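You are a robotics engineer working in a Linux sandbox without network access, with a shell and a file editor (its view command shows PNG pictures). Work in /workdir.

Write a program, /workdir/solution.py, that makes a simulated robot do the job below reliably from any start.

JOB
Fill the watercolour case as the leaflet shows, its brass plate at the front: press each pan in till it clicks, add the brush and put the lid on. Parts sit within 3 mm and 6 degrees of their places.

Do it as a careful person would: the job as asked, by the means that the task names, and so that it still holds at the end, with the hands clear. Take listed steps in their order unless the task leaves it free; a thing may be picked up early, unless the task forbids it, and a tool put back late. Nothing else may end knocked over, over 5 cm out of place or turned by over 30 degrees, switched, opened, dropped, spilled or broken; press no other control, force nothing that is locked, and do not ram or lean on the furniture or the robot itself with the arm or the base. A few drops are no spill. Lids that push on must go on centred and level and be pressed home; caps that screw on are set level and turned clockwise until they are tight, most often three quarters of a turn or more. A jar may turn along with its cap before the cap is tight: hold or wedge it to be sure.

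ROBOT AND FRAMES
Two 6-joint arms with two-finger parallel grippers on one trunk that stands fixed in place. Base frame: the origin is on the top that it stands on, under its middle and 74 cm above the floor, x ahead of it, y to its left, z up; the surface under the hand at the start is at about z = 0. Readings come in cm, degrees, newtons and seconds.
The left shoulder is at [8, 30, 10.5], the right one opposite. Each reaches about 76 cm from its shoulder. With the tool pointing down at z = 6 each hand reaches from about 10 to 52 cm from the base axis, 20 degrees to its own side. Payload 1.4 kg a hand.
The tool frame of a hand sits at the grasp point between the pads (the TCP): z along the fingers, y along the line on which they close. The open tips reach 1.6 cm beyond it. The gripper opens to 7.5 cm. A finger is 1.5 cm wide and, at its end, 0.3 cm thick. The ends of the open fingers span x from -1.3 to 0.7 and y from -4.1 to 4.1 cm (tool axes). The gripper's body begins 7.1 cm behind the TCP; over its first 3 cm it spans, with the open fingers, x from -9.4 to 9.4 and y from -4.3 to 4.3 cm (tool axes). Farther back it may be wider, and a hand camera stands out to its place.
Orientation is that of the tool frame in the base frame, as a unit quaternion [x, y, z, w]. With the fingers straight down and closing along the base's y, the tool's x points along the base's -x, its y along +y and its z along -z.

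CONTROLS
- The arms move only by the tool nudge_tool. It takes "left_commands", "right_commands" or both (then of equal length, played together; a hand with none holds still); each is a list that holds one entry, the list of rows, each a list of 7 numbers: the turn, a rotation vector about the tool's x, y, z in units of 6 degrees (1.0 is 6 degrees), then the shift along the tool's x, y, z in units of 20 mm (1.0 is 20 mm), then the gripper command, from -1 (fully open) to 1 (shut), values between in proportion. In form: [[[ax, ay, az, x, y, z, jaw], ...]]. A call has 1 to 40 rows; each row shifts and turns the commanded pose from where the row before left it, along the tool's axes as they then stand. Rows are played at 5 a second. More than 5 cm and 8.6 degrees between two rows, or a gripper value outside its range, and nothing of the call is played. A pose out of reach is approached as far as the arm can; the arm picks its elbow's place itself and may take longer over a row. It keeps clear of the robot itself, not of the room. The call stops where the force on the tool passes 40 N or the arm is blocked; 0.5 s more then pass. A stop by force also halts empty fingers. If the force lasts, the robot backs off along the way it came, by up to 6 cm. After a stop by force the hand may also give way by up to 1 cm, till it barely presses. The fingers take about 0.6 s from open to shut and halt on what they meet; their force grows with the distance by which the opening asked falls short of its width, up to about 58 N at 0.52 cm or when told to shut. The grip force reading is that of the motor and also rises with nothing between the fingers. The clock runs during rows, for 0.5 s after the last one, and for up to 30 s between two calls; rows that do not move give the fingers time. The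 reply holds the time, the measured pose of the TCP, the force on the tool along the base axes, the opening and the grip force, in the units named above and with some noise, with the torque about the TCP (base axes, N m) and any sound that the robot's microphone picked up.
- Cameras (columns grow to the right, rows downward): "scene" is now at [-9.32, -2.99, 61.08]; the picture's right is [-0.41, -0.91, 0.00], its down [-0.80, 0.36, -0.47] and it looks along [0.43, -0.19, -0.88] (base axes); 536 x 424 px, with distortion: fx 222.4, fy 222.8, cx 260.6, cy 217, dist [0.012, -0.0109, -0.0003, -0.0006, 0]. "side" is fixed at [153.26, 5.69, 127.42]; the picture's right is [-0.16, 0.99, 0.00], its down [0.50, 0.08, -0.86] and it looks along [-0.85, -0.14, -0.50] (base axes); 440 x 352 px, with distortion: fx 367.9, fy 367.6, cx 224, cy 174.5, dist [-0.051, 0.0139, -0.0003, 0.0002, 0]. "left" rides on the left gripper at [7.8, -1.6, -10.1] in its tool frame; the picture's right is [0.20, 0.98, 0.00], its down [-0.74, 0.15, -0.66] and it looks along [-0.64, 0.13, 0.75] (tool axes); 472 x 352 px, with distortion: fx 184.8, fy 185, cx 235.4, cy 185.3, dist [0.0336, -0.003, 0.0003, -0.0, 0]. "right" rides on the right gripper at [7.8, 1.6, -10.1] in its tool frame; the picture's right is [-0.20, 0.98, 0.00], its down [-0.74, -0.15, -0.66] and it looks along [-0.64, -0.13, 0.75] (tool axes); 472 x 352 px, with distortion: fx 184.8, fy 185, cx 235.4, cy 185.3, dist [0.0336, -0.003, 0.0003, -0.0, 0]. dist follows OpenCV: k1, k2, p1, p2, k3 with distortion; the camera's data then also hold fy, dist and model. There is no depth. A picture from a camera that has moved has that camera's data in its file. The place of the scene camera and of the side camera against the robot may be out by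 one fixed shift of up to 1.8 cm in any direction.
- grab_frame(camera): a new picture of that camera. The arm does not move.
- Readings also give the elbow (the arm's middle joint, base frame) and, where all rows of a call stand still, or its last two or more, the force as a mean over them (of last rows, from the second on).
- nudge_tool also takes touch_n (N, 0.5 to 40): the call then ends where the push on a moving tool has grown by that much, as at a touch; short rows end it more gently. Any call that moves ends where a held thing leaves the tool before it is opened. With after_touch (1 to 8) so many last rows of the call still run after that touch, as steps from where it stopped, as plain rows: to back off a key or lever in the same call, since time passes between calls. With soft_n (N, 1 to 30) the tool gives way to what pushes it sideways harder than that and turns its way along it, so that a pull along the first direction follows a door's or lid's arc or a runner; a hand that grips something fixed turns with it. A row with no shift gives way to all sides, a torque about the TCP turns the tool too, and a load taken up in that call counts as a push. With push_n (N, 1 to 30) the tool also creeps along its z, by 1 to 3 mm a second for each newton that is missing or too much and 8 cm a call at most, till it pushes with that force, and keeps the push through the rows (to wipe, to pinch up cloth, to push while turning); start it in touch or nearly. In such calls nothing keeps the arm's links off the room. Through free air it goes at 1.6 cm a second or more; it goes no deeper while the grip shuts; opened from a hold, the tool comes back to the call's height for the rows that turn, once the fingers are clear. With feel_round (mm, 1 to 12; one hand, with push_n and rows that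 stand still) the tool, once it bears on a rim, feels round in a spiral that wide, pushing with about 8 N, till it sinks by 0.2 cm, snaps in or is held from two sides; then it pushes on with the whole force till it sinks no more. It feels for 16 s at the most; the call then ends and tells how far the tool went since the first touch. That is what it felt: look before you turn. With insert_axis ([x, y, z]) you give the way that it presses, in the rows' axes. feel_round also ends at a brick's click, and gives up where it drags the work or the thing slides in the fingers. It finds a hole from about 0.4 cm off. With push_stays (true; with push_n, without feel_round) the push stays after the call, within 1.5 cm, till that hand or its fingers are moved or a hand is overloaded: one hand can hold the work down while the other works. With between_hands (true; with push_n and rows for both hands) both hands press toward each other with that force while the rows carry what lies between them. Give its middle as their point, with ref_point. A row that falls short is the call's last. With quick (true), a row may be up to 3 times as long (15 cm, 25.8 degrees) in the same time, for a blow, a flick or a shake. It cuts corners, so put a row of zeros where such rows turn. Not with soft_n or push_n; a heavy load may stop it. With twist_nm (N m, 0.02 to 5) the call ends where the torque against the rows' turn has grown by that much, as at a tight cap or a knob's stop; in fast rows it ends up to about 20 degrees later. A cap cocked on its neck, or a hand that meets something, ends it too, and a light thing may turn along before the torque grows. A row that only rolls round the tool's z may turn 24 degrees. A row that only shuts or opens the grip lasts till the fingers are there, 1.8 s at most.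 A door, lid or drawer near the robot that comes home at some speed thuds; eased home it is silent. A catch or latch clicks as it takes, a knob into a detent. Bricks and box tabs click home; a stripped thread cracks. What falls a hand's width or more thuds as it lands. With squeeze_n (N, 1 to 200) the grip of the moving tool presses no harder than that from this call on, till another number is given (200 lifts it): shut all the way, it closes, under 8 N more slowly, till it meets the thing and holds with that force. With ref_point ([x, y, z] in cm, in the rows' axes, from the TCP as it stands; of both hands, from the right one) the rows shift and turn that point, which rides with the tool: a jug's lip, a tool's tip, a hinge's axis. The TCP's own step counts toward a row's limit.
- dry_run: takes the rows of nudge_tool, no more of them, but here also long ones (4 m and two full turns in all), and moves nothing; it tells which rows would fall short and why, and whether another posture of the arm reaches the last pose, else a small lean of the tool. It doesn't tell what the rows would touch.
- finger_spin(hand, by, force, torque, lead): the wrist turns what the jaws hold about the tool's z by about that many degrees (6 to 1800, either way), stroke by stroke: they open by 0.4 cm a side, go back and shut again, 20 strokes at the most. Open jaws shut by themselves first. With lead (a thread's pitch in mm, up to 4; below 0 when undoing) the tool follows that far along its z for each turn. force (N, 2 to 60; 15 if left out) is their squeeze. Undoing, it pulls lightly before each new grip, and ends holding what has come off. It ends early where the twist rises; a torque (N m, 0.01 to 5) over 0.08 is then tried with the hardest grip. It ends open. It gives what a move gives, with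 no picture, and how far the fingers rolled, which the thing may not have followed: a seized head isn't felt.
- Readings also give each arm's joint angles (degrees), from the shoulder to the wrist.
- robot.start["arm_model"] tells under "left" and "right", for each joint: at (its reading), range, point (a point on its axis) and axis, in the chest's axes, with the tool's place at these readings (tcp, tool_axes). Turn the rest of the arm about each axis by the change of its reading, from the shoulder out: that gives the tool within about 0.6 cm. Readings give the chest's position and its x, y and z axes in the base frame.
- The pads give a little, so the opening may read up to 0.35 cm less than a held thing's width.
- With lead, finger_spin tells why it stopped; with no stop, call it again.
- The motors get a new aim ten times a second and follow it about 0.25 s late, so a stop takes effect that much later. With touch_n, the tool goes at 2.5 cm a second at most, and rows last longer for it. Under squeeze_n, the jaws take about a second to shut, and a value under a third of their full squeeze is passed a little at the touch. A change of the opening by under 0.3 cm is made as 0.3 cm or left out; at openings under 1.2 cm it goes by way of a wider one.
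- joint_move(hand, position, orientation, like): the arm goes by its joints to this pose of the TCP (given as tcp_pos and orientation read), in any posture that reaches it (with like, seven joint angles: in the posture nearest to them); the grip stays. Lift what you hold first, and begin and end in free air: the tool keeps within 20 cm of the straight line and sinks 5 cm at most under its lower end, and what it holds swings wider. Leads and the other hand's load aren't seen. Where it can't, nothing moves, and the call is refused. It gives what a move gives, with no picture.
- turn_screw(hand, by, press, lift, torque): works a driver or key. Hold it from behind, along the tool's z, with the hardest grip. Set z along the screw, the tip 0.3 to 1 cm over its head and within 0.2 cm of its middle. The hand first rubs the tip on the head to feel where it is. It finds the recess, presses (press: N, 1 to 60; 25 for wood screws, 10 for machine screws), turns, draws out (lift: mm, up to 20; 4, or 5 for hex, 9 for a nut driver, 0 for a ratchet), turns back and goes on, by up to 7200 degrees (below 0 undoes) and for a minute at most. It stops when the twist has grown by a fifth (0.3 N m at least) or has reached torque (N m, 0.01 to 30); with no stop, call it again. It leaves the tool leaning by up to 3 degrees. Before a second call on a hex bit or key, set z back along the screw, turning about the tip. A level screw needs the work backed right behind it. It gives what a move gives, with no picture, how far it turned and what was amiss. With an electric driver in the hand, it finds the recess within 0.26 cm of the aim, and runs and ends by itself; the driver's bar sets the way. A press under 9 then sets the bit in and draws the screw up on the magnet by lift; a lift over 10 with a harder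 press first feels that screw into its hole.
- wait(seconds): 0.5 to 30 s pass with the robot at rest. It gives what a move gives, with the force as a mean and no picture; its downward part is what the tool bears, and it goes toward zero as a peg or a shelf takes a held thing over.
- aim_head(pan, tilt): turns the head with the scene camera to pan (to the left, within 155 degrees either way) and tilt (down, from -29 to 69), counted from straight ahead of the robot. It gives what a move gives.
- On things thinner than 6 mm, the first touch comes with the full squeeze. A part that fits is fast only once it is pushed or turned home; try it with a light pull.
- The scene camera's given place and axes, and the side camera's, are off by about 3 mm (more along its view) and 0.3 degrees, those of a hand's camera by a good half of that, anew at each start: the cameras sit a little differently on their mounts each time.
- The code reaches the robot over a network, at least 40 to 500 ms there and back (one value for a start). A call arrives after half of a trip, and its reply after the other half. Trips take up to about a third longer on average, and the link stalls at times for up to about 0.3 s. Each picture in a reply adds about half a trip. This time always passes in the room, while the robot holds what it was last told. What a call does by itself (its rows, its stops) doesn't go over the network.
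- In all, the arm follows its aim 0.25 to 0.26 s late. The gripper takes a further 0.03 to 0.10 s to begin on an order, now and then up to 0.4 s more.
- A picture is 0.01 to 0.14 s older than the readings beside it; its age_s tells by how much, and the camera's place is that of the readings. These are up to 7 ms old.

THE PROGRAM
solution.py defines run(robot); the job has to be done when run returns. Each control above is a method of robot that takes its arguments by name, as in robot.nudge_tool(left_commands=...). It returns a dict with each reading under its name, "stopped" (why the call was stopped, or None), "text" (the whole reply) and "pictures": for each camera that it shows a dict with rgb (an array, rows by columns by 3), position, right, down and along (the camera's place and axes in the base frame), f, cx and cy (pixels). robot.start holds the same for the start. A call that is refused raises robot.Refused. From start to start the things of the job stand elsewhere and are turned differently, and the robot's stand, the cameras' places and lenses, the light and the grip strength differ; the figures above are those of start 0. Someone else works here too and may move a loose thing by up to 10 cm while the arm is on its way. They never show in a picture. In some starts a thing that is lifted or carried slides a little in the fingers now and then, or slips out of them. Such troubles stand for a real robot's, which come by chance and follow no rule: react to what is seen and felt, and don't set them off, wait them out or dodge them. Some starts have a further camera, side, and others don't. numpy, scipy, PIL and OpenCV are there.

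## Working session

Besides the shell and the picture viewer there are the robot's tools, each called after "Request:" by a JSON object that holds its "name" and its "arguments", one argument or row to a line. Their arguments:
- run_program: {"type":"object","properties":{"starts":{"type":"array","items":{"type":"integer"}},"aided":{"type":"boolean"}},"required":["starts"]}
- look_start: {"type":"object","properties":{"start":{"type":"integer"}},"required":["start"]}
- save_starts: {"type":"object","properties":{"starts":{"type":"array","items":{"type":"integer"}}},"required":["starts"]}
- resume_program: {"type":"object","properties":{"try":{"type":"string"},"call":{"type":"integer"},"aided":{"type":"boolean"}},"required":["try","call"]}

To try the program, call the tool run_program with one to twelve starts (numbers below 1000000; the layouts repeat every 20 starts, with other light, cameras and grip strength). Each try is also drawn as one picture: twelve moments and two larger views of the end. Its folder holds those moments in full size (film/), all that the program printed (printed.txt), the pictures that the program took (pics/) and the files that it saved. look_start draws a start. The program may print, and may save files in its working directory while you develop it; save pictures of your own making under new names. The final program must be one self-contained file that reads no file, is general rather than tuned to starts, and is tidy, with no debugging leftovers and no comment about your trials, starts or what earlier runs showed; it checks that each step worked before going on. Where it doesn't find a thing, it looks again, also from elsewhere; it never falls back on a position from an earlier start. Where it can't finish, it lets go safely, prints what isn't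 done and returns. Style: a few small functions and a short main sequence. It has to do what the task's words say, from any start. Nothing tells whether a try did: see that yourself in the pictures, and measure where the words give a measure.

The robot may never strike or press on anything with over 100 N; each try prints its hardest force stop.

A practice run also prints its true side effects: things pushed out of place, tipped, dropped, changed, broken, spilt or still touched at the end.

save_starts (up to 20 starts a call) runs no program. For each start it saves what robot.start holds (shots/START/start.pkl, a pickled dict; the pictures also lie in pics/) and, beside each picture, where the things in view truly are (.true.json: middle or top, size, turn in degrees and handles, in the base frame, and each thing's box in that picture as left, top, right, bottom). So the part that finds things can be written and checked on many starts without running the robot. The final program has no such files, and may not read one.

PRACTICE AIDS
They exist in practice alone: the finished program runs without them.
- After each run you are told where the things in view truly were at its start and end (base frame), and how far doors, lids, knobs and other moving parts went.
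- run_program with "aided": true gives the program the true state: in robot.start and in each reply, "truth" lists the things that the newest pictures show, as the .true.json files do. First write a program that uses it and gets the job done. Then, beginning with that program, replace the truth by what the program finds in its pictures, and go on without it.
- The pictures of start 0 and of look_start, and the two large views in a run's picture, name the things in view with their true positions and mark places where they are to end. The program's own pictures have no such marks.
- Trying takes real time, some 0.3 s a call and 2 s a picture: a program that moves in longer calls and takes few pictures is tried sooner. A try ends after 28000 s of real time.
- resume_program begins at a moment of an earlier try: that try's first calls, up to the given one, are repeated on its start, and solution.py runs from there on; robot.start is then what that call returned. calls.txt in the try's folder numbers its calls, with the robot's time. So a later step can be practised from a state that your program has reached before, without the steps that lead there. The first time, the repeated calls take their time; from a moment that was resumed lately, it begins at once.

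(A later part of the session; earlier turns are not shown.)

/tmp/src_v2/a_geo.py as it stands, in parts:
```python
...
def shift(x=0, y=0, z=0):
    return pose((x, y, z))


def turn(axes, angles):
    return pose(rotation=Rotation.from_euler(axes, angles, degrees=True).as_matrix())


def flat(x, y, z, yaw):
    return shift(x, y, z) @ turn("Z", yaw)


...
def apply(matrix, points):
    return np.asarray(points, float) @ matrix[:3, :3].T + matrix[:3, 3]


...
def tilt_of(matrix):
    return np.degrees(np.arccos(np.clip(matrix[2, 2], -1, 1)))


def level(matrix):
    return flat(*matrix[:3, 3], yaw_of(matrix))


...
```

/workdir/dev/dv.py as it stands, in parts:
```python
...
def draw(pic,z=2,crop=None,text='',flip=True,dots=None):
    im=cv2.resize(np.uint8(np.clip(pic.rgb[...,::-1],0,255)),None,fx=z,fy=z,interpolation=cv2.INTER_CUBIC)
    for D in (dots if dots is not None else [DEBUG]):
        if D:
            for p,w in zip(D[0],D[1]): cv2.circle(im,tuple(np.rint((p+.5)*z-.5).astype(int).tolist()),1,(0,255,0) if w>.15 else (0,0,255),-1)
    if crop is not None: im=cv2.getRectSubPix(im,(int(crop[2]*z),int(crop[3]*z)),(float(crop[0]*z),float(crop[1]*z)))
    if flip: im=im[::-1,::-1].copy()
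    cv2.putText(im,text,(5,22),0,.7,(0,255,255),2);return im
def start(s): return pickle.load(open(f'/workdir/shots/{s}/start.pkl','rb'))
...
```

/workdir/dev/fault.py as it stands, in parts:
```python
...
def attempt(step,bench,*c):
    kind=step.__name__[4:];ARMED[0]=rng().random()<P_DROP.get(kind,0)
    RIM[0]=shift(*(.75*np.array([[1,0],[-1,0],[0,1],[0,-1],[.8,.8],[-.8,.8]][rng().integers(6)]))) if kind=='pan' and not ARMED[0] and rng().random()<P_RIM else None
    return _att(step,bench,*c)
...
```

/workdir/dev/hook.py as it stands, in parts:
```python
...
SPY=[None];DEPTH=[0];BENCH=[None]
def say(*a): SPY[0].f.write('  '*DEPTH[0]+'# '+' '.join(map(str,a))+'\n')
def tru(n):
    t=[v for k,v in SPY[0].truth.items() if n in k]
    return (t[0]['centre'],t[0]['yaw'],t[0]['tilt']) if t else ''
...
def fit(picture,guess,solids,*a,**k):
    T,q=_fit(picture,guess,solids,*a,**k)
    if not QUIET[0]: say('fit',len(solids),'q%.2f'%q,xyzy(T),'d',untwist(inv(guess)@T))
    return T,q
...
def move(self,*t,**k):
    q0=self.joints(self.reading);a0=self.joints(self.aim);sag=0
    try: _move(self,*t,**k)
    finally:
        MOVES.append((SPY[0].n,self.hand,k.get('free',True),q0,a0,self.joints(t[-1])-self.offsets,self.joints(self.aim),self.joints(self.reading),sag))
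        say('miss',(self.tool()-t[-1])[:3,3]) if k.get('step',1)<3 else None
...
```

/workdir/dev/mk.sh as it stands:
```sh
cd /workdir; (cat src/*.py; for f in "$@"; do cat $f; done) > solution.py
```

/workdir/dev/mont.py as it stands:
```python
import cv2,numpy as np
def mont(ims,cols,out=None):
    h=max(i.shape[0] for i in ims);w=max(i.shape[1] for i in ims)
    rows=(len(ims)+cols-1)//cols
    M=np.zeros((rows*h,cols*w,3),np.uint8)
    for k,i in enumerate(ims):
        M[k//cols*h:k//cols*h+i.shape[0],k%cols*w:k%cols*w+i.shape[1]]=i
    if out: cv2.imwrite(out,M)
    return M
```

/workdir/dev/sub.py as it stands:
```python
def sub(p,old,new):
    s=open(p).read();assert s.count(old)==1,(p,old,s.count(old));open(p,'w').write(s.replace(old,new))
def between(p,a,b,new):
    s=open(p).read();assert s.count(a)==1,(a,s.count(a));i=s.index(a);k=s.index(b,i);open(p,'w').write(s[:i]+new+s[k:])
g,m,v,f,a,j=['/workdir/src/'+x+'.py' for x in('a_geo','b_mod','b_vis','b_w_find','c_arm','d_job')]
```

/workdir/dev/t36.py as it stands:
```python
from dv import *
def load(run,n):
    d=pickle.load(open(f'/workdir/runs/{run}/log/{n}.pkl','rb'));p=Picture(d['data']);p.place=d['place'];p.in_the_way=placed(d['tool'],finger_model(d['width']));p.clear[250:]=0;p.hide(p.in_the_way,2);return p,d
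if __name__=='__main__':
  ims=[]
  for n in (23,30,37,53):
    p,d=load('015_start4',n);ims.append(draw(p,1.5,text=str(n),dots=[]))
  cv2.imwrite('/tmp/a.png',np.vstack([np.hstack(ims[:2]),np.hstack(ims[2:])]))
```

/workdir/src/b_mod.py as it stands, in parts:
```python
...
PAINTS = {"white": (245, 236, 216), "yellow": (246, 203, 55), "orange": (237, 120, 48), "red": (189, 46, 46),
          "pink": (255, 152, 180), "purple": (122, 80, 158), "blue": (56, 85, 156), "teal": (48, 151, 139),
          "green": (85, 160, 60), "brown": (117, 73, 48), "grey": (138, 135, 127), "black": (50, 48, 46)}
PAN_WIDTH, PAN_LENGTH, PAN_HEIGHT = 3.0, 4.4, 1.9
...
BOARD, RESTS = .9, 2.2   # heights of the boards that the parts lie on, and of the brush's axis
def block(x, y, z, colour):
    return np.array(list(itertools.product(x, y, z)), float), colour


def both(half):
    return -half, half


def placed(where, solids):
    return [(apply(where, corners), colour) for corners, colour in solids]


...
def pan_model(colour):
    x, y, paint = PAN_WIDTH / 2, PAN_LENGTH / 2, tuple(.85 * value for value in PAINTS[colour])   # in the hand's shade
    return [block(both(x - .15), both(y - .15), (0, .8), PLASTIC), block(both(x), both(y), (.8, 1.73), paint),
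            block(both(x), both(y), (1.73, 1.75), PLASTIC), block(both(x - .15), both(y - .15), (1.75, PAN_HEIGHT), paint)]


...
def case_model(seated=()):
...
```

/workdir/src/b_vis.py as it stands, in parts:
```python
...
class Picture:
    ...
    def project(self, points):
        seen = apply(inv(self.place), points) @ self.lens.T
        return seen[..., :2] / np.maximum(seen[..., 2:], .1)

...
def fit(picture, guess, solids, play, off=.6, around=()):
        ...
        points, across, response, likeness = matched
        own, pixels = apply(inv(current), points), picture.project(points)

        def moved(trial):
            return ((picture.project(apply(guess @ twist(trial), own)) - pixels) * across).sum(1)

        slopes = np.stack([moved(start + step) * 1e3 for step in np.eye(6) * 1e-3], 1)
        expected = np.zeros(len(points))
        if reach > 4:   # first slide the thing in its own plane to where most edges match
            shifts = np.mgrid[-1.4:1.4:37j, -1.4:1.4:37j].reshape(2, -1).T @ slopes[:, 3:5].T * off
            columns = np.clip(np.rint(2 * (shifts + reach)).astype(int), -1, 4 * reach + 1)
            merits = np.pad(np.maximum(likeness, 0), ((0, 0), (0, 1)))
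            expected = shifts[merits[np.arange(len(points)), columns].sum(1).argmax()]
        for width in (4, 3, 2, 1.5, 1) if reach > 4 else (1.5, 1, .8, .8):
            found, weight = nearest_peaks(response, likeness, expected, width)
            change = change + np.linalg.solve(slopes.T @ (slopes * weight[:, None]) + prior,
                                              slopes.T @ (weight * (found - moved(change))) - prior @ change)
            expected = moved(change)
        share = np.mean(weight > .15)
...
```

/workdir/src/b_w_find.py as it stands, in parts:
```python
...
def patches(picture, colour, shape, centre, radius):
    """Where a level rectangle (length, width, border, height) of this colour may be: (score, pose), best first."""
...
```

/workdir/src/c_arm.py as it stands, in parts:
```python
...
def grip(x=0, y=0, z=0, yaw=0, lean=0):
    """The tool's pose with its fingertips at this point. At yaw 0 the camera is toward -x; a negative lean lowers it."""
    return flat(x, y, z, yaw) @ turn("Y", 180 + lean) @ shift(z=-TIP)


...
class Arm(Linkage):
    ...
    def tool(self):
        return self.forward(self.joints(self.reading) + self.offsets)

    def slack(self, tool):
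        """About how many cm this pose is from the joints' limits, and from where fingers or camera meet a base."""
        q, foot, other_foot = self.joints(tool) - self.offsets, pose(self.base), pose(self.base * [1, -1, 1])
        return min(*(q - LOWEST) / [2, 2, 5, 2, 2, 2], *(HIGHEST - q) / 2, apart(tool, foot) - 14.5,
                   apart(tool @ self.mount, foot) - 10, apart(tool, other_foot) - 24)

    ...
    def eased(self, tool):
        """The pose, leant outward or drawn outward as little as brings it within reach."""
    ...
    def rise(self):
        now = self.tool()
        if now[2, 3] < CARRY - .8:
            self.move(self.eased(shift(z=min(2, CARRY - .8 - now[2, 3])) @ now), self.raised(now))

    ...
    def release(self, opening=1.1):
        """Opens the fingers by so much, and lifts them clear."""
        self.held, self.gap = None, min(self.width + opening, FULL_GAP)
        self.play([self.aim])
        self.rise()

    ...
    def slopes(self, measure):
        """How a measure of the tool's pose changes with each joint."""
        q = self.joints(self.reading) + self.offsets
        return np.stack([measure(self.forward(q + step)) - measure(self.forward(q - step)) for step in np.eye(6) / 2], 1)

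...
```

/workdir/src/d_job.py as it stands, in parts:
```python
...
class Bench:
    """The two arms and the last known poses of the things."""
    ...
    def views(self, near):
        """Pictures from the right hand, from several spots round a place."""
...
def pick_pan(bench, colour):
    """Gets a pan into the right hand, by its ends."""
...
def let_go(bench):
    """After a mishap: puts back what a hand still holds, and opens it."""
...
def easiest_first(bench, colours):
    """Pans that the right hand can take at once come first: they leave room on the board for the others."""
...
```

View /tmp/a.png

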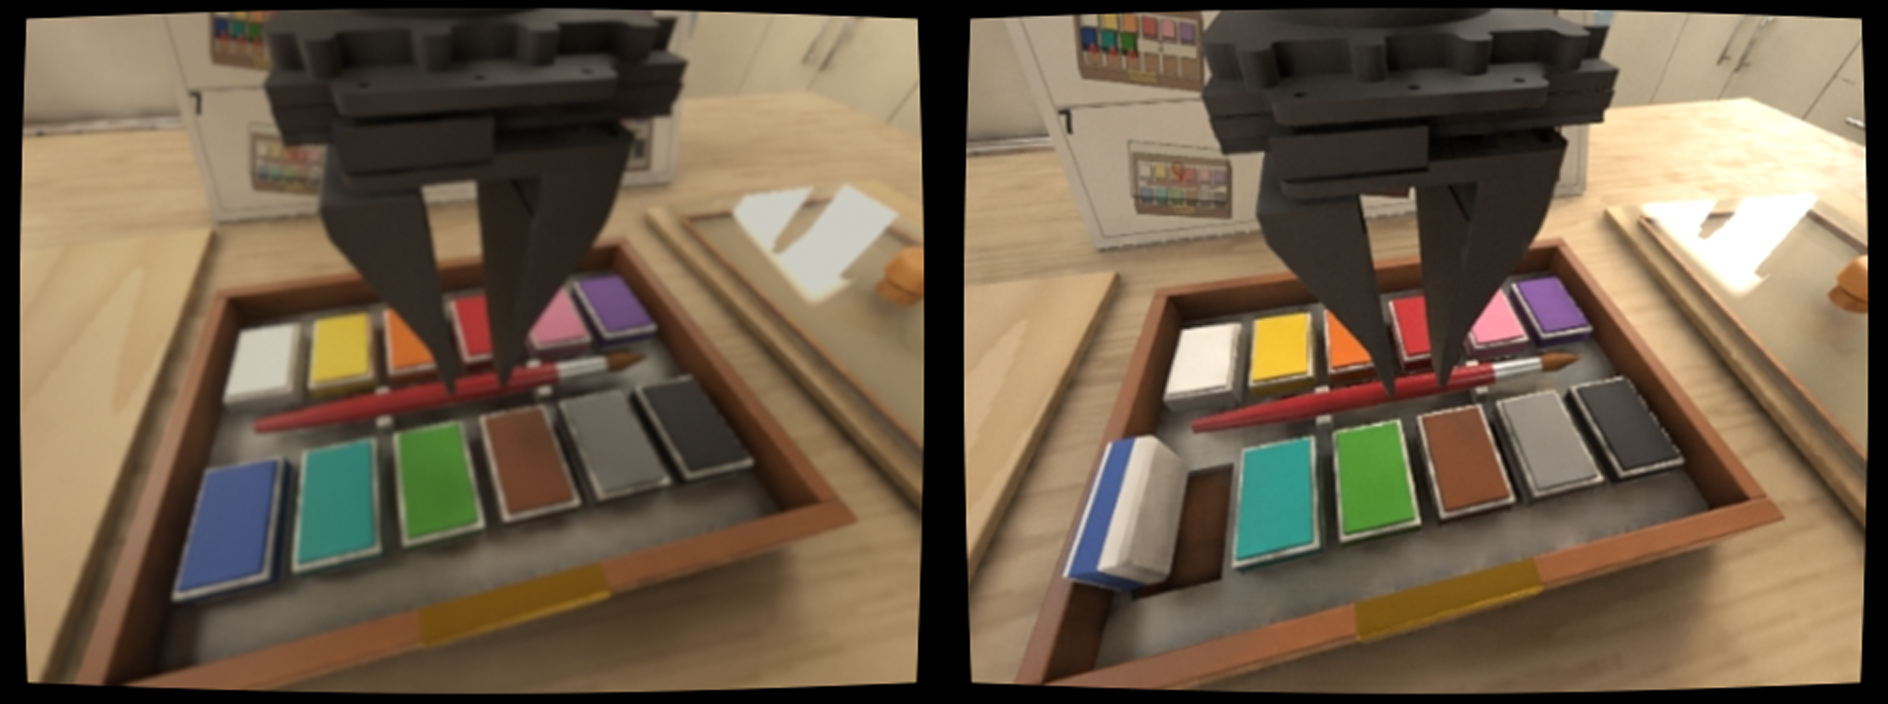

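```bash
cd /workdir && cp -r src /tmp/src_v3 && cat > dev/exp_topple.py <<'EOF'

def experiment(robot):
    bench=Bench(robot);attempt(get_bearings,bench);arm=bench.right;R=np.random.default_rng(int(abs(sum(robot.start['pictures']['scene']['position']))*1000))
    cols=list(PAINTS);done=[]
    c=bench.case
    spots=[c@shift(x,y) for x,y in ((-7,3),(7,-3),(7,4),(-7,-3),(0,0))]+[c@shift(x,y) for x,y in((-14.5,3),(-14.5,-5),(-6,12),(5,12))]
    R.shuffle(spots)
    for first in range(0,12,3):
        for colour in easiest_first(bench,cols[first:first+3]):
            try:
                pick_pan(bench,colour)
                k=len(done)
                s=spots[k] if k<len(spots) else bench.cells[[0,1,4][k-len(spots)]]
                lean=R.choice([-1,1])*R.uniform(45,68)
                bear=np.degrees(np.arctan2(s[1,3]+30,s[0,3]-6))
                t=min((grip(*s[:2,3],9.5,bear+y,lean) for y in(90,-90,70,-70,110,-110)),key=lambda t:-arm.slack(t))
                arm.rise();arm.move(shift(z=3)@arm.tool());arm.move(t,step=3.5);arm.release(2.5);arm.move(arm.eased(grip(*s[:2,3],11,bear)),step=3.5)
                done.append(colour);robot.grab_frame(camera='scene');say('DROPPED',colour,tru(colour+' w'))
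            except Trouble as e: say('EXP trouble',e);let_go(bench)
    for colour in done:
        near=np.array(tru(colour+' w')[0][:2])+R.normal(0,2,2)
        for k,p in zip(range(3),bench.views(near)): say('VIEW',colour,SPY[0].n)
EOF
sh dev/mk.sh dev/hook.py dev/exp_topple.py
```

```text
(no output)
```

Request:
{"name": "run_program", "arguments": {
  "starts": [45,46,49],
  "aided": true
}}

```text
start 45: the program ran to its end; ended at 661 s after 373 calls; force stops 0; side effects: none; picture: runs/021_start45/film.png
truly, at the start (base frame, cm): watercolour case middle [29.6, -19.4, 1.9], turned 169.0 degrees; round watercolour brush middle [28.1, -61.5, 2.2], turned -95.0 degrees; clear case lid middle [29.2, -48.9, 2.7], turned -5.0 degrees; teal watercolour pan middle [21.9, 19.6, 1.9], turned -92.0 degrees; red watercolour pan middle [21.7, 13.6, 1.9], turned -92.0 degrees; black watercolour pan middle [21.5, 7.6, 1.9], turned -92.0 degrees; yellow watercolour pan middle [21.3, 1.6, 1.9], turned -92.0 degrees; brown watercolour pan middle [30.4, 19.3, 1.9], turned -92.0 degrees; blue watercolour pan middle [30.2, 13.3, 1.9], turned -92.0 degrees; white watercolour pan middle [30.0, 7.3, 1.9], turned -92.0 degrees; purple watercolour pan middle [29.8, 1.3, 1.9], turned -92.0 degrees; orange watercolour pan middle [40.4, 19.8, 1.9], turned -3.0 degrees; grey watercolour pan middle [38.7, 13.0, 1.9], turned -92.0 degrees; green watercolour pan middle [38.5, 7.0, 1.9], turned -92.0 degrees; pink watercolour pan middle [38.3, 1.0, 1.9], turned -92.0 degrees; watercolour case leaflet middle [57.1, -20.3, 13.3], turned -90.0 degrees
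truly, at the end (base frame, cm): watercolour case middle [28.5, -19.8, 1.9], turned -90.0 degrees; round watercolour brush middle [28.1, -61.5, 2.2], turned -95.0 degrees; clear case lid middle [29.2, -48.9, 2.7], turned -5.0 degrees; teal watercolour pan middle [42.2, -25.4, 1.0], turned -63.0 degrees; red watercolour pan middle [31.2, -17.7, 3.0], turned -94.0 degrees; black watercolour pan middle [21.6, 7.4, 1.9], turned -92.0 degrees; yellow watercolour pan middle [42.3, -38.2, 1.0], turned -165.0 degrees; brown watercolour pan middle [26.1, -28.7, 3.8], turned 27.0 degrees; blue watercolour pan middle [30.0, -26.9, 2.7], turned 108.0 degrees; white watercolour pan middle [30.6, -21.3, 2.7], turned 70.0 degrees; purple watercolour pan middle [29.7, 1.3, 1.9], turned -92.0 degrees; orange watercolour pan middle [43.6, -18.5, 1.0], turned 141.0 degrees; grey watercolour pan middle [38.4, 1.3, 1.9], turned -90.0 degrees; green watercolour pan middle [25.5, -16.6, 2.7], turned 6.0 degrees; pink watercolour pan middle [24.5, -11.2, 2.6], turned 155.0 degrees; paint pan board middle [30.1, 10.3, 0.5], turned -92.0 degrees

start 46: the program ran to its end; ended at 751 s after 369 calls; force stops 0; side effects: none; picture: runs/021_start46/film.png
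truly, at the start (base frame, cm): watercolour case middle [30.0, -18.3, 1.9], turned -90.0 degrees; round watercolour brush middle [25.5, -56.0, 2.2], turned -95.0 degrees; clear case lid middle [26.7, -43.4, 2.7], turned -5.0 degrees; teal watercolour pan middle [21.4, 19.5, 1.9], turned -91.0 degrees; red watercolour pan middle [21.2, 13.5, 1.9], turned -91.0 degrees; black watercolour pan middle [21.1, 7.5, 1.9], turned -91.0 degrees; yellow watercolour pan middle [20.9, 1.5, 1.9], turned -91.0 degrees; brown watercolour pan middle [28.9, 20.2, 1.9], turned 0.0 degrees; blue watercolour pan middle [29.7, 13.3, 1.9], turned -91.0 degrees; white watercolour pan middle [29.6, 7.3, 1.9], turned -91.0 degrees; purple watercolour pan middle [29.4, 1.3, 1.9], turned -91.0 degrees; orange watercolour pan middle [38.4, 19.1, 1.9], turned -91.0 degrees; grey watercolour pan middle [39.4, 12.4, 1.9], turned 98.0 degrees; green watercolour pan middle [38.1, 7.1, 1.9], turned -91.0 degrees; pink watercolour pan middle [37.9, 1.1, 1.9], turned -91.0 degrees; watercolour case leaflet middle [56.9, -15.6, 13.3], turned -90.0 degrees
truly, at the end (base frame, cm): watercolour case middle [30.0, -18.3, 1.9], turned -90.0 degrees; round watercolour brush middle [25.5, -56.0, 2.2], turned -95.0 degrees; clear case lid middle [26.7, -43.4, 2.7], turned -5.0 degrees; teal watercolour pan middle [42.9, -8.2, 1.0], turned -3.0 degrees; red watercolour pan middle [45.0, -25.8, 1.0], turned 92.0 degrees; black watercolour pan middle [30.4, 6.8, 2.4], turned -64.0 degrees; yellow watercolour pan middle [34.1, -3.0, 1.6], turned 29.0 degrees; brown watercolour pan middle [37.5, 2.6, 1.9], turned -66.0 degrees; blue watercolour pan middle [32.5, -13.4, 3.0], turned -46.0 degrees; white watercolour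 pan middle [25.7, -19.3, 2.7], turned -141.0 degrees; purple watercolour pan middle [32.5, -17.5, 2.7], turned -69.0 degrees; orange watercolour pan middle [33.8, -24.1, 3.0], turned -4.0 degrees; grey watercolour pan middle [23.3, -0.8, 1.9], turned 137.0 degrees; green watercolour pan middle [28.7, -26.2, 2.7], turned -88.0 degrees; pink watercolour pan middle [26.3, 3.6, 3.1], turned 86.0 degrees; paint pan board middle [29.7, 10.3, 0.5], turned -91.0 degrees

start 49: the program ran to its end; ended at 654 s after 367 calls; force stops 0; side effects: none; picture: runs/021_start49/film.png
truly, at the start (base frame, cm): watercolour case middle [29.1, -19.9, 1.9], turned -98.0 degrees; round watercolour brush middle [23.2, -59.6, 2.2], turned -102.0 degrees; clear case lid middle [25.1, -48.6, 2.7], turned -10.0 degrees; teal watercolour pan middle [22.0, 17.5, 1.9], turned -90.0 degrees; red watercolour pan middle [22.0, 11.5, 1.9], turned -90.0 degrees; black watercolour pan middle [22.0, 5.5, 1.9], turned -90.0 degrees; yellow watercolour pan middle [23.3, -0.9, 1.9], turned -10.0 degrees; brown watercolour pan middle [30.5, 17.5, 1.9], turned -90.0 degrees; blue watercolour pan middle [30.5, 11.5, 1.9], turned -90.0 degrees; white watercolour pan middle [31.3, 5.6, 1.9], turned 39.0 degrees; purple watercolour pan middle [30.5, -0.5, 1.9], turned -90.0 degrees; orange watercolour pan middle [39.0, 17.5, 1.9], turned -90.0 degrees; grey watercolour pan middle [39.0, 11.5, 1.9], turned -90.0 degrees; green watercolour pan middle [39.0, 5.5, 1.9], turned -90.0 degrees; pink watercolour pan middle [40.2, -1.9, 1.9], turned -29.0 degrees; watercolour case leaflet middle [55.9, -19.4, 13.3], turned -90.0 degrees
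truly, at the end (base frame, cm): watercolour case middle [29.1, -19.9, 1.9], turned -98.0 degrees; round watercolour brush middle [23.2, -59.6, 2.2], turned -102.0 degrees; clear case lid middle [25.1, -48.6, 2.7], turned -10.0 degrees; teal watercolour pan middle [36.0, -4.3, 2.2], turned 90.0 degrees; red watercolour pan middle [26.0, -19.0, 3.3], turned 176.0 degrees; black watercolour pan middle [30.0, 1.2, 1.9], turned -7.0 degrees; yellow watercolour pan middle [37.4, -38.5, 1.0], turned 82.0 degrees; brown watercolour pan middle [26.9, -1.0, 3.3], turned -174.0 degrees; blue watercolour pan middle [29.7, -11.0, 2.7], turned -161.0 degrees; white watercolour pan middle [43.6, -25.6, 1.0], turned -97.0 degrees; purple watercolour pan middle [24.2, -22.2, 2.6], turned -36.0 degrees; orange watercolour pan middle [23.9, -0.8, 1.9], turned -87.0 degrees; grey watercolour pan middle [27.5, 11.9, 1.9], turned -60.0 degrees; green watercolour pan middle [24.8, -10.2, 2.7], turned 5.0 degrees; pink watercolour pan middle [31.1, -26.3, 3.1], turned 29.0 degrees; paint pan board middle [30.5, 8.5, 0.5], turned -90.0 degrees
```

```bash
cd /workdir && grep -h "EXP" runs/021_*/trace.txt | cut -c1-100; cat > dev/t73.py <<'EOF'
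from t36 import *
import re,glob
def views():
    for tr in sorted(glob.glob('/workdir/runs/021*/trace.txt')):
        run=tr.split('/')[-2]
        for c,n in re.findall(r'VIEW (\w+) (\d+)',open(tr).read()):
            p,d=load(run,int(n));t=[v for k,v in d['truth'].items() if k.startswith(c+' w')][0]
            tc=d['truth']['watercolour case'];P=np.array(t['centre'],float)
            P[:2]+=d['case'][:2,3]-tc['centre'][:2]
            yield run,int(n),c,p,d,t,P
if __name__=='__main__':
    ims=[];last=None
    for run,n,c,p,d,t,P in views():
        if (run,c)==last: continue
        last=run,c
        ims.append(draw(p,2,(*p.project(P),110,100),f'{c} {t["tilt"]}',dots=[]))
    while len(ims)%8: ims.append(ims[0]*0)
    cv2.imwrite('/tmp/a.png',np.vstack([np.hstack(ims[i:i+8]) for i in range(0,len(ims),8)]))
EOF
cd dev; python t73.py
```

```text
# EXP trouble the right hand fell short
# EXP trouble the right hand fell short
# EXP trouble the right hand fell short
# EXP trouble the right hand fell short
```

View /tmp/a.png

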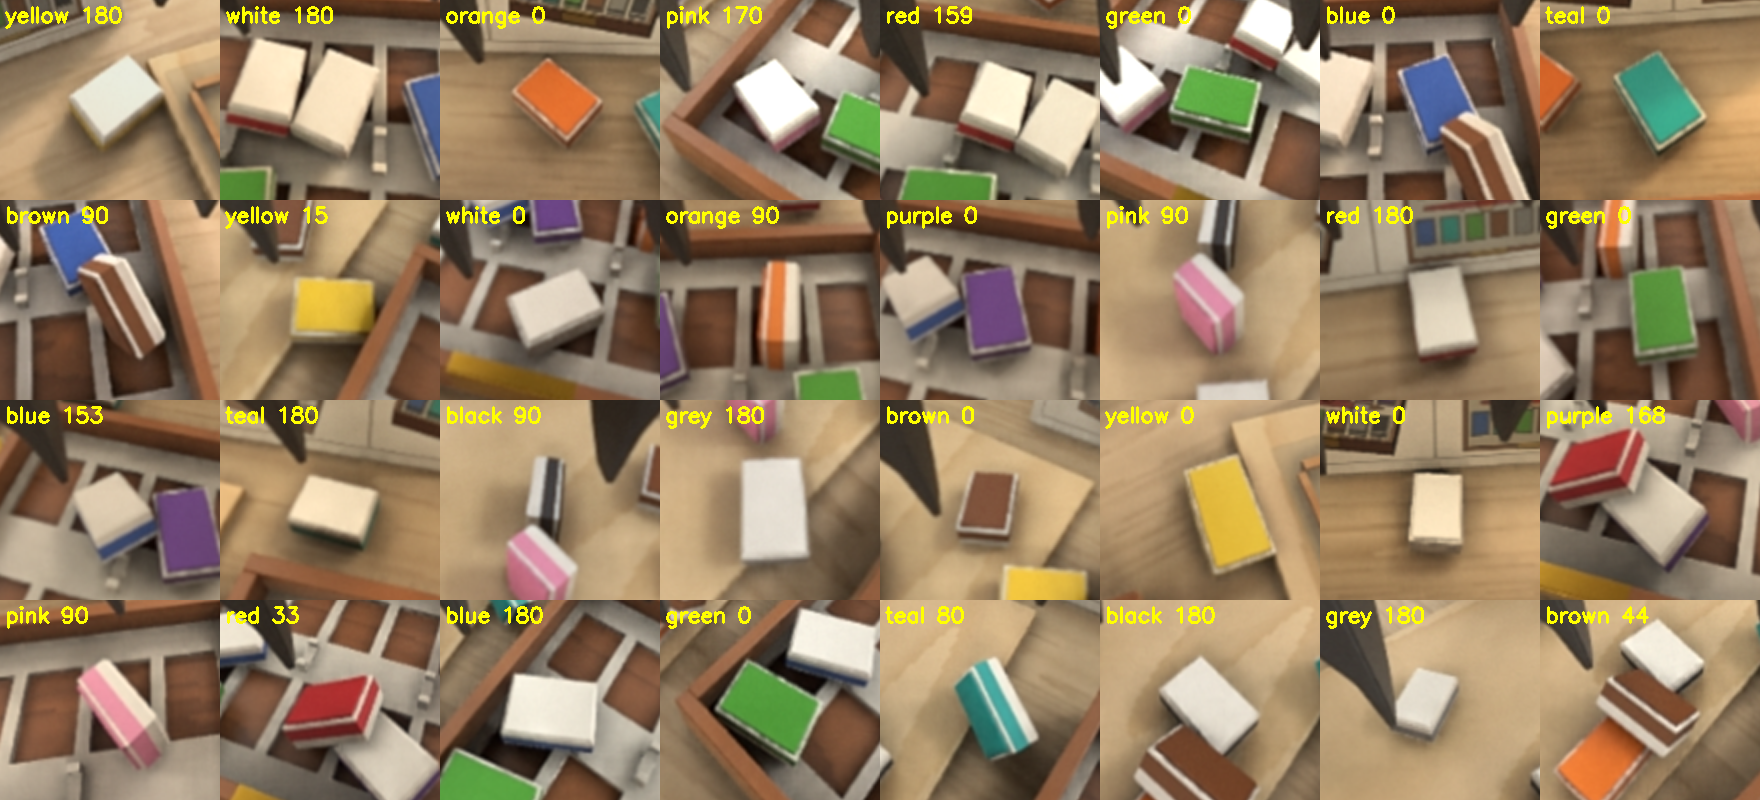

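```bash
cd /workdir/dev && cat > e1.py <<'EOF'
from sub import *
sub(v,'''        if reach > 4:   # first slide the thing in its own plane to where most edges match
            shifts = np.mgrid[-1.4:1.4:37j, -1.4:1.4:37j].reshape(2, -1).T @ slopes[:, 3:5].T * off
''','''        if reach > 4:   # first slide the thing level to where most edges match
            shifts = np.mgrid[-1.4:1.4:37j, -1.4:1.4:37j].reshape(2, -1).T @ level(guess)[:2, :2].T @ guess[:2, :3] @ slopes[:, 3:].T * off
''')
EOF
cat > t74.py <<'EOF'
from t73 import *
import dv
SOLE=int(sys.argv[1]) if len(sys.argv)>1 else 1
def model(colour):
    m=pan_model(colour)
    if SOLE: m=m+[block(both(1.35),both(2.05),(-.01,0),(230,225,212))]
    return m
def guesses(p,near,radius,colour,roll):
    paint,width=("white",2.7) if roll==180 else (colour,2.7 if roll==0 else 1.5)
    found=patches(p,PAINTS[paint],(4.1,width,9,BOARD+PAN_HEIGHT+(.5 if roll else 0)),near,radius)
    return [w@flat(0,0,-.95,90)@turn("Y",roll)@shift(z=-.95) for s,w in found[:4]]
out=[];t0=time.time()
for run,n,c,p,d,t,P in views():
    ar=placed(d['case'],case_model());res=[]
    for roll in (0,90,-90,180):
        for g in guesses(p,P[:2],7,c,roll):
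            T,q=fit(p,g,model(c),(4,4 if roll==0 else 10,6,1,1,1),1.2,ar)
            if roll and q>.3: T,q=fit(p,T,model(c),(4,10,6,1,1,1),.6,ar)
            res.append((q,roll,norm(apply(T,[0,0,.95])-P),tilt_of(T)))
    res.sort(reverse=True)
    good=[r for r in res if r[2]<1 and abs(r[3]-t['tilt'])<15];bad=[r for r in res if r not in good]
    print(run[-2:],n,c,t['tilt'],'good',np.array(good[:1]).ravel(),'bad',np.array(bad[:1]).ravel(),'badup',np.array([b for b in bad if b[1]==0][:1]).ravel()[::2])
print(time.time()-t0)
EOF
python e1.py; python t74.py 1
```

```text
45 321 yellow 180 good [  0.96 180.     0.65 176.86] bad [  0.14 180.     6.51 179.63] badup []
45 323 yellow 180 good [  0.77 180.     0.87 169.35] bad [  0.03 180.     6.95 179.01] badup []
45 325 yellow 180 good [] bad [  0.93 180.     1.14 178.  ] badup []
45 327 white 180 good [] bad [0.95 0.   0.91 1.09] badup [0.95 0.91]
45 329 white 180 good [] bad [0.96 0.   0.38 1.9 ] badup [0.96 0.38]
45 331 white 180 good [  0.91 180.     0.69 169.93] bad [1.   0.   0.72 0.72] badup [1.   0.72]
45 333 orange 0 good [0.93 0.   0.55 1.82] bad [  0.25 -90.     1.32  93.35] badup []
45 335 orange 0 good [0.93 0.   0.52 1.56] bad [ 0.38 90.    0.69 75.32] badup []
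45 337 orange 0 good [0.93 0.   0.37 1.37] bad [ 0.53 90.    7.07 91.94] badup []
45 339 pink 170 good [  0.66 180.     0.55 168.11] bad [  0.27 180.     2.87 178.04] badup []
45 341 pink 170 good [  0.9  180.     0.79 170.23] bad [  0.21 180.     6.69 171.86] badup []
45 343 pink 170 good [  0.55 180.     0.51 174.18] bad [  0.42 180.     4.24 171.82] badup []
45 345 red 159 good [] bad [  0.91 180.     2.03 162.85] badup []
45 347 red 159 good [  0.64 180.     0.46 169.86] bad [  0.48 180.     3.96 175.56] badup []
45 349 red 159 good [  0.79 180.     0.78 161.82] bad [  0.57 180.     4.55 177.77] badup []
45 351 green 0 good [0.92 0.   0.59 0.64] bad [  0.65 180.     7.61 178.31] badup []
45 353 green 0 good [0.93 0.   0.75 1.76] bad [  0.54 180.     7.13 177.72] badup []
45 355 green 0 good [0.98 0.   0.42 1.84] bad [  0.51 180.     5.58 165.12] badup []
45 357 blue 0 good [0.79 0.   0.65 0.14] bad [  0.6  180.     4.87 167.28] badup []
45 359 blue 0 good [0.92 0.   0.82 1.92] bad [  0.58 180.     5.73 167.71] badup []
45 361 blue 0 good [0.78 0.   0.62 0.78] bad [  0.68 180.     4.49 177.45] badup []
45 363 teal 0 good [0.97 0.   0.66 2.02] bad [ 0.5  90.    0.54 87.2 ] badup []
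45 365 teal 0 good [0.98 0.   0.85 0.92] bad [  0.46 -90.     1.62  96.06] badup []
45 367 teal 0 good [0.97 0.   0.55 1.86] bad [  0.52 -90.     1.03  77.11] badup []
45 369 brown 90 good [] bad [0.82 0.   3.61 5.49] badup [0.82 3.61]
45 371 brown 90 good [] bad [0.87 0.   7.06 1.32] badup [0.87 7.06]
45 373 brown 90 good [] bad [0.32 0.   1.97 0.92] badup [0.32 1.97]
46 299 yellow 15 good [0.67 0.   0.89 6.09] bad [  0.5  -90.     1.31  89.83] badup []
46 301 yellow 15 good [] bad [0.78 0.   1.12 5.56] badup [0.78 1.12]
46 303 yellow 15 good [0.8  0.   0.53 4.17] bad [  0.39 -90.     1.13 105.99] badup []
46 305 white 0 good [] bad [0.94 0.   1.7  0.92] badup [0.94 1.7 ]
46 307 white 0 good [] bad [  0.79 180.     1.09 171.57] badup [0.79 1.03]
46 309 white 0 good [0.85 0.   0.84 1.78] bad [  0.83 180.     0.55 179.85] badup [0.77 7.04]
46 311 orange 90 good [] bad [  0.5  180.     7.16 178.65] badup [0.15 2.21]
46 313 orange 90 good [] bad [ 0.95 90.    1.2  84.75] badup [0.18 0.78]
46 315 orange 90 good [ 0.41 90.    0.74 81.26] bad [  0.47 -90.     1.86 115.38] badup []
46 317 purple 0 good [0.93 0.   0.78 0.91] bad [  0.55 180.     7.14 171.44] badup []
46 319 purple 0 good [0.77 0.   0.97 2.55] bad [  0.51 180.     3.84 169.54] badup []
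46 321 purple 0 good [0.95 0.   0.46 2.27] bad [  0.67 180.     7.37 169.72] badup []
46 323 pink 90 good [ 0.69 90.    0.81 90.57] bad [  0.98 180.     6.15 178.13] badup [0.31 4.41]
46 325 pink 90 good [] bad [ 0.73 90.    1.56 80.11] badup [0.35 2.34]
46 327 pink 90 good [] bad [  0.71  90.     3.67 102.54] badup [0.13 1.93]
46 329 red 180 good [] bad [  0.67 180.     1.03 173.02] badup []
46 331 red 180 good [] bad [  0.92 180.     1.45 169.29] badup []
46 333 red 180 good [] bad [] badup []
46 335 green 0 good [] bad [0.95 0.   1.02 1.16] badup [0.95 1.02]
46 337 green 0 good [] bad [0.95 0.   1.16 2.64] badup [0.95 1.16]
46 339 green 0 good [0.91 0.   0.64 1.76] bad [  0.68 -90.     1.47  93.83] badup []
46 341 blue 153 good [] bad [  0.58 180.     1.53 177.02] badup []
46 343 blue 153 good [  0.49 180.     0.72 159.71] bad [  0.26 180.     6.62 176.93] badup []
46 345 blue 153 good [] bad [  0.49 180.     4.99 174.47] badup []
46 347 teal 180 good [] bad [  0.98 180.     1.19 176.22] badup []
46 349 teal 180 good [] bad [] badup []
46 351 teal 180 good [] bad [] badup []
46 353 black 90 good [  0.67 -90.     0.26  88.67] bad [  0.49  90.     1.47 111.62] badup [0.16 0.71]
46 355 black 90 good [] bad [  0.57 180.     0.74 168.96] badup [0.09 1.23]
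46 357 black 90 good [  0.9  -90.     0.86  86.78] bad [  0.48 180.     3.53 167.55] badup [0.21 0.31]
46 359 grey 180 good [] bad [  0.8  180.     2.01 174.01] badup [0.14 0.64]
46 361 grey 180 good [] bad [  0.98 180.     1.51 167.71] badup [0.38 0.45]
46 363 grey 180 good [] bad [  0.98 180.     1.38 169.99] badup [0.45 7.03]
46 365 brown 0 good [0.95 0.   0.6  2.16] bad [ 0.45 90.    5.61 88.07] badup []
46 367 brown 0 good [0.98 0.   0.86 0.99] bad [  0.41 -90.     7.11  85.74] badup []
46 369 brown 0 good [0.94 0.   0.52 1.76] bad [ 0.51 90.    3.9  66.18] badup [0.46 7.11]
49 303 yellow 0 good [] bad [0.93 0.   1.02 0.33] badup [0.93 1.02]
49 305 yellow 0 good [0.95 0.   0.86 0.19] bad [  0.44 -90.     1.35  81.55] badup []
49 307 yellow 0 good [0.88 0.   0.78 0.62] bad [  0.42 -90.     1.03 101.29] badup []
49 309 white 0 good [] bad [0.84 0.   1.08 0.58] badup [0.84 1.08]
49 311 white 0 good [] bad [  0.92 180.     0.85 179.1 ] badup [0.87 1.01]
49 313 white 0 good [] bad [0.96 0.   1.09 0.82] badup [0.96 1.09]
49 315 purple 168 good [] bad [  0.75 180.     2.32 173.61] badup []
49 317 purple 168 good [] bad [  0.69 180.     2.08 170.19] badup []
49 319 purple 168 good [] bad [  0.63 180.     1.42 171.98] badup []
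49 321 pink 90 good [] bad [  0.38 -90.     1.25  89.31] badup [0.11 1.22]
49 323 pink 90 good [ 0.62 90.    0.85 78.2 ] bad [  0.37 -90.     1.03  94.1 ] badup [0.25 1.23]
49 325 pink 90 good [] bad [  0.57 180.     4.51 177.62] badup [0.16 2.17]
49 327 red 33 good [] bad [  0.52  90.     0.73 100.54] badup [0.3  1.71]
49 329 red 33 good [] bad [0.65 0.   2.02 7.55] badup [0.65 2.02]
49 331 red 33 good [] bad [  0.55 180.     4.46 173.23] badup [0.4  2.18]
49 333 blue 180 good [] bad [  0.83 180.     1.59 170.42] badup []
49 335 blue 180 good [] bad [  0.69 180.     2.02 170.23] badup []
49 337 blue 180 good [] bad [  0.69 180.     2.43 171.91] badup []
49 339 green 0 good [0.87 0.   0.59 1.61] bad [  0.61 180.     4.13 179.21] badup []
49 341 green 0 good [0.85 0.   0.62 0.67] bad [  0.53 180.     4.31 177.12] badup []
49 343 green 0 good [0.96 0.   0.5  1.1 ] bad [  0.55 180.     5.02 172.19] badup []
49 345 teal 80 good [] bad [ 0.76 90.    1.11 75.37] badup [0.39 2.65]
49 347 teal 80 good [  0.64 -90.     0.49  82.55] bad [ 0.8  90.    1.5  72.89] badup [0.65 3.68]
49 349 teal 80 good [] bad [  0.62 180.     7.71 172.32] badup [0.13 1.26]
49 351 black 180 good [] bad [  0.59 180.     1.07 167.19] badup []
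49 353 black 180 good [] bad [  0.61 180.     1.38 168.95] badup []
49 355 black 180 good [] bad [  0.72 180.     2.03 168.73] badup []
49 357 grey 180 good [] bad [  0.72 180.     1.42 166.49] badup [0.48 0.59]
49 359 grey 180 good [] bad [  0.76 180.     2.58 174.44] badup [0.4  0.62]
49 361 grey 180 good [] bad [  0.9  180.     0.74 163.57] badup [0.46 1.42]
49 363 brown 44 good [] bad [  0.69 180.     3.51 170.49] badup [0.44 2.01]
49 365 brown 44 good [] bad [  0.63 180.     2.76 175.3 ] badup [0.32 1.77]
49 367 brown 44 good [] bad [  0.77 180.     2.91 173.99] badup [0.36 1.8 ]
37.75898194313049
```

```bash
cd /workdir/dev && cat > t75.py <<'EOF'
from t73 import *
ims=[]
V={(r[-2:],n):(c,p,d,t,P) for r,n,c,p,d,t,P in views()}
for k in [('45',321),('45',325),('46',361),('49',333),('46',313),('46',323),('46',357),('49',323),('49',345),('45',369),('45',371),('46',315)]:
    c,p,d,t,P=V[k];ims.append(draw(p,5,(*p.project(P),70,70),f'{c} {t["tilt"]} z{P[2]}',dots=[]))
cv2.imwrite('/tmp/a.png',np.vstack([np.hstack(ims[i:i+4]) for i in range(0,len(ims),4)]))
EOF
python t75.py
```

```text
(no output)
```

View /tmp/a.png

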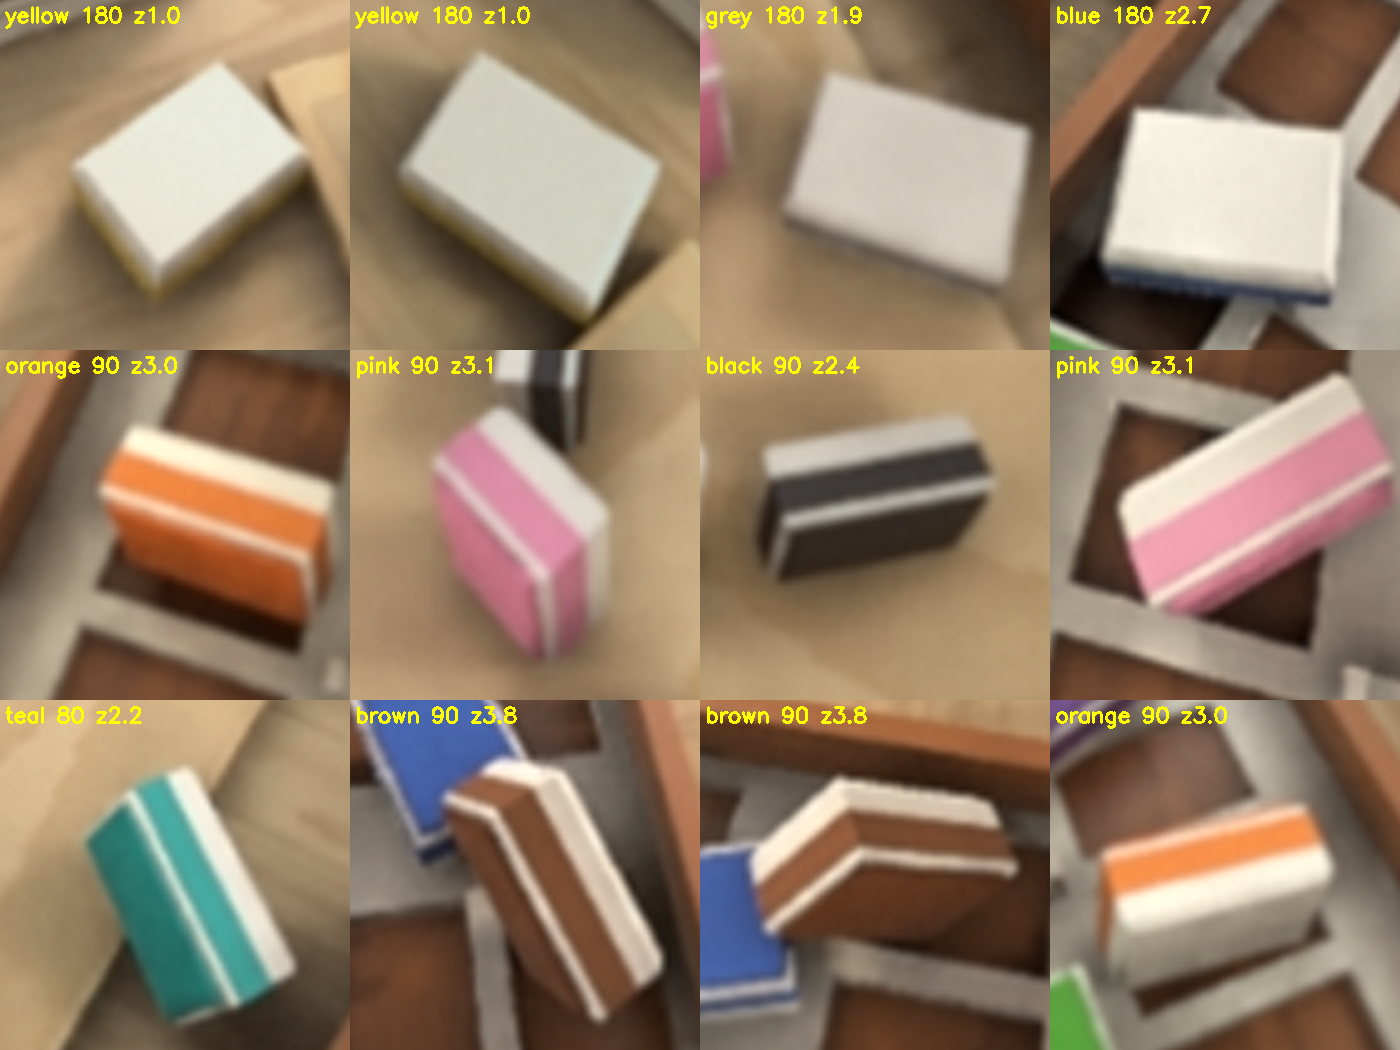

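```bash
cd /workdir/dev && cat > t74.py <<'EOF'
from t73 import *
import dv
W=(225,220,208)
def toppled_model(colour,foot=.1,b0=.75,b1=1.55):
    x,y,paint=1.5,2.2,tuple(.85*v for v in PAINTS[colour])
    return [block(both(x-i),both(y-i),z,c) for i,z,c in((foot,(0,b0),W),(0,(b0,b1),paint),(0,(b1,1.75),W),(.15,(1.75,1.9),paint))]
def guesses(p,near,radius,colour,roll):
    paint,width=("white",2.7) if roll==180 else (colour,2.7 if roll==0 else 1.5)
    found=patches(p,PAINTS[paint],(4.1,width,9,BOARD+PAN_HEIGHT+(.5 if roll else 0)),near,radius)
    return [w@flat(0,0,-.95,90)@turn("Y",roll)@shift(z=-.95) for s,w in found[:3]]
if __name__=='__main__':
  V=[v for v in views() if v[5]['tilt']>60 and v[2]!='white']
  for kw in (dict(foot=.1),dict(foot=.04),dict(foot=.04,b0=.7,b1=1.6)):
    out=[];t0=time.time();ok=0;bad_=0;E=[]
    for run,n,c,p,d,t,P in V:
        ar=placed(d['case'],case_model());res=[];M=toppled_model(c,**kw)
        for roll in (90,-90,180):
            for g in guesses(p,P[:2],5,c,roll):
                T,q=fit(p,g,M,(4,10,10,1,1,1),1.2,ar)
                if q>.25: T,q=fit(p,T,M,(4,10,6,1,1,1),.6,ar)
                e=apply(T,[0,0,.95])-P;ray=P-p.place[:3,3];ray/=norm(ray)
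                res.append((q,roll,e@ray,norm(e-ray*(e@ray)),tilt_of(T)))
        res.sort(reverse=True)
        if res and res[0][0]>.6:
            r=res[0];good=r[3]<1.3 and abs(r[4]-t['tilt'])<20;ok+=good;bad_+=not good
            if good: E.append((r[1]==180,r[2]))
        if kw==dict(foot=.04): print(run[-2:],n,c,t['tilt'],np.array(res[:1]).ravel())
    E=np.array(E);print(kw,len(V),ok,bad_,[(E[E[:,0]==k,1].mean().round(2),E[E[:,0]==k,1].std().round(2)) for k in(0,1)],time.time()-t0)
EOF
python t74.py 1
```

```text
{'foot': 0.1} 51 42 3 [(np.float64(0.47), np.float64(0.67)), (np.float64(-0.54), np.float64(0.55))] 10.505680561065674
45 321 yellow 180 [  0.91 180.     0.16   0.32 176.68]
45 323 yellow 180 [  0.93 180.     0.4    0.22 177.23]
45 325 yellow 180 [  0.96 180.    -0.01   0.19 178.83]
45 339 pink 170 [  0.92 180.     0.44   0.45 171.89]
45 341 pink 170 [  0.89 180.     0.31   0.53 175.2 ]
45 343 pink 170 [  0.94 180.     0.02   0.34 169.81]
45 345 red 159 [  0.55 180.    -0.14   4.15 179.32]
45 347 red 159 [  0.81 180.     2.64   4.3  178.4 ]
45 349 red 159 [  0.72 180.     0.13   0.4  175.04]
45 369 brown 90 [ 0.85 90.    1.    1.03 96.52]
45 371 brown 90 [  0.82 -90.     2.83   4.36  89.76]
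45 373 brown 90 [ 0.81 90.    1.49  0.68 78.28]
46 311 orange 90 [ 0.95 90.   -0.04  0.93 90.96]
46 313 orange 90 [ 0.94 90.    0.77  1.07 89.2 ]
46 315 orange 90 [  0.88 -90.     0.73   0.54  97.18]
46 323 pink 90 [  0.72 180.    -1.53   5.26 175.45]
46 325 pink 90 [ 0.69 90.   -0.13  1.28 87.3 ]
46 327 pink 90 [ 0.75 90.   -0.24  0.81 95.82]
46 329 red 180 [  0.95 180.     0.11   0.95 178.96]
46 331 red 180 [  0.93 180.     0.24   0.98 179.89]
46 333 red 180 []
46 341 blue 153 [  0.71 180.     0.92   5.24 177.73]
46 343 blue 153 [  0.52 180.     1.03   0.93 177.33]
46 345 blue 153 [  0.55 180.    -0.4    1.12 161.13]
46 347 teal 180 [  0.96 180.    -0.32   0.85 171.12]
46 349 teal 180 []
46 351 teal 180 []
46 353 black 90 [  0.83 -90.     0.22   0.22  90.28]
46 355 black 90 [  0.8  -90.     1.29   0.64  91.26]
46 357 black 90 [  0.94 -90.     0.32   0.5   89.26]
46 359 grey 180 [  0.99 180.    -0.31   0.48 178.6 ]
46 361 grey 180 [  0.99 180.    -0.11   0.72 179.56]
46 363 grey 180 [  0.98 180.    -0.17   0.26 178.67]
49 315 purple 168 [  0.8  180.    -0.57   0.59 175.19]
49 317 purple 168 [  0.83 180.    -0.45   0.62 176.79]
49 319 purple 168 [  0.91 180.     0.05   0.51 171.44]
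49 321 pink 90 [ 0.96 90.   -0.08  0.92 90.46]
49 323 pink 90 [ 0.89 90.    0.53  0.89 90.71]
49 325 pink 90 [ 0.93 90.    1.37  0.7  87.23]
49 333 blue 180 [  0.83 180.    -0.18   0.65 177.64]
49 335 blue 180 [  0.84 180.     0.4    0.69 178.31]
49 337 blue 180 [  0.87 180.    -0.15   0.53 178.54]
49 345 teal 80 [ 0.94 90.    0.67  0.48 77.86]
49 347 teal 80 [ 0.95 90.    0.77  0.66 77.74]
49 349 teal 80 [ 0.99 90.    0.38  0.68 79.72]
49 351 black 180 [  0.7  180.    -0.07   0.47 178.25]
49 353 black 180 [  0.76 180.    -0.17   0.53 174.76]
49 355 black 180 [  1.   180.     0.     0.43 178.82]
49 357 grey 180 [  1.   180.     0.12   0.45 177.11]
49 359 grey 180 [  0.98 180.    -0.52   0.46 176.48]
49 361 grey 180 [  1.   180.     0.59   0.43 179.39]
{'foot': 0.04} 51 41 4 [(np.float64(0.57), np.float64(0.53)), (np.float64(-0.0), np.float64(0.3))] 9.56650972366333
{'foot': 0.04, 'b0': 0.7, 'b1': 1.6} 51 42 3 [(np.float64(1.36), np.float64(0.69)), (np.float64(-0.01), np.float64(0.37))] 10.057569980621338
```

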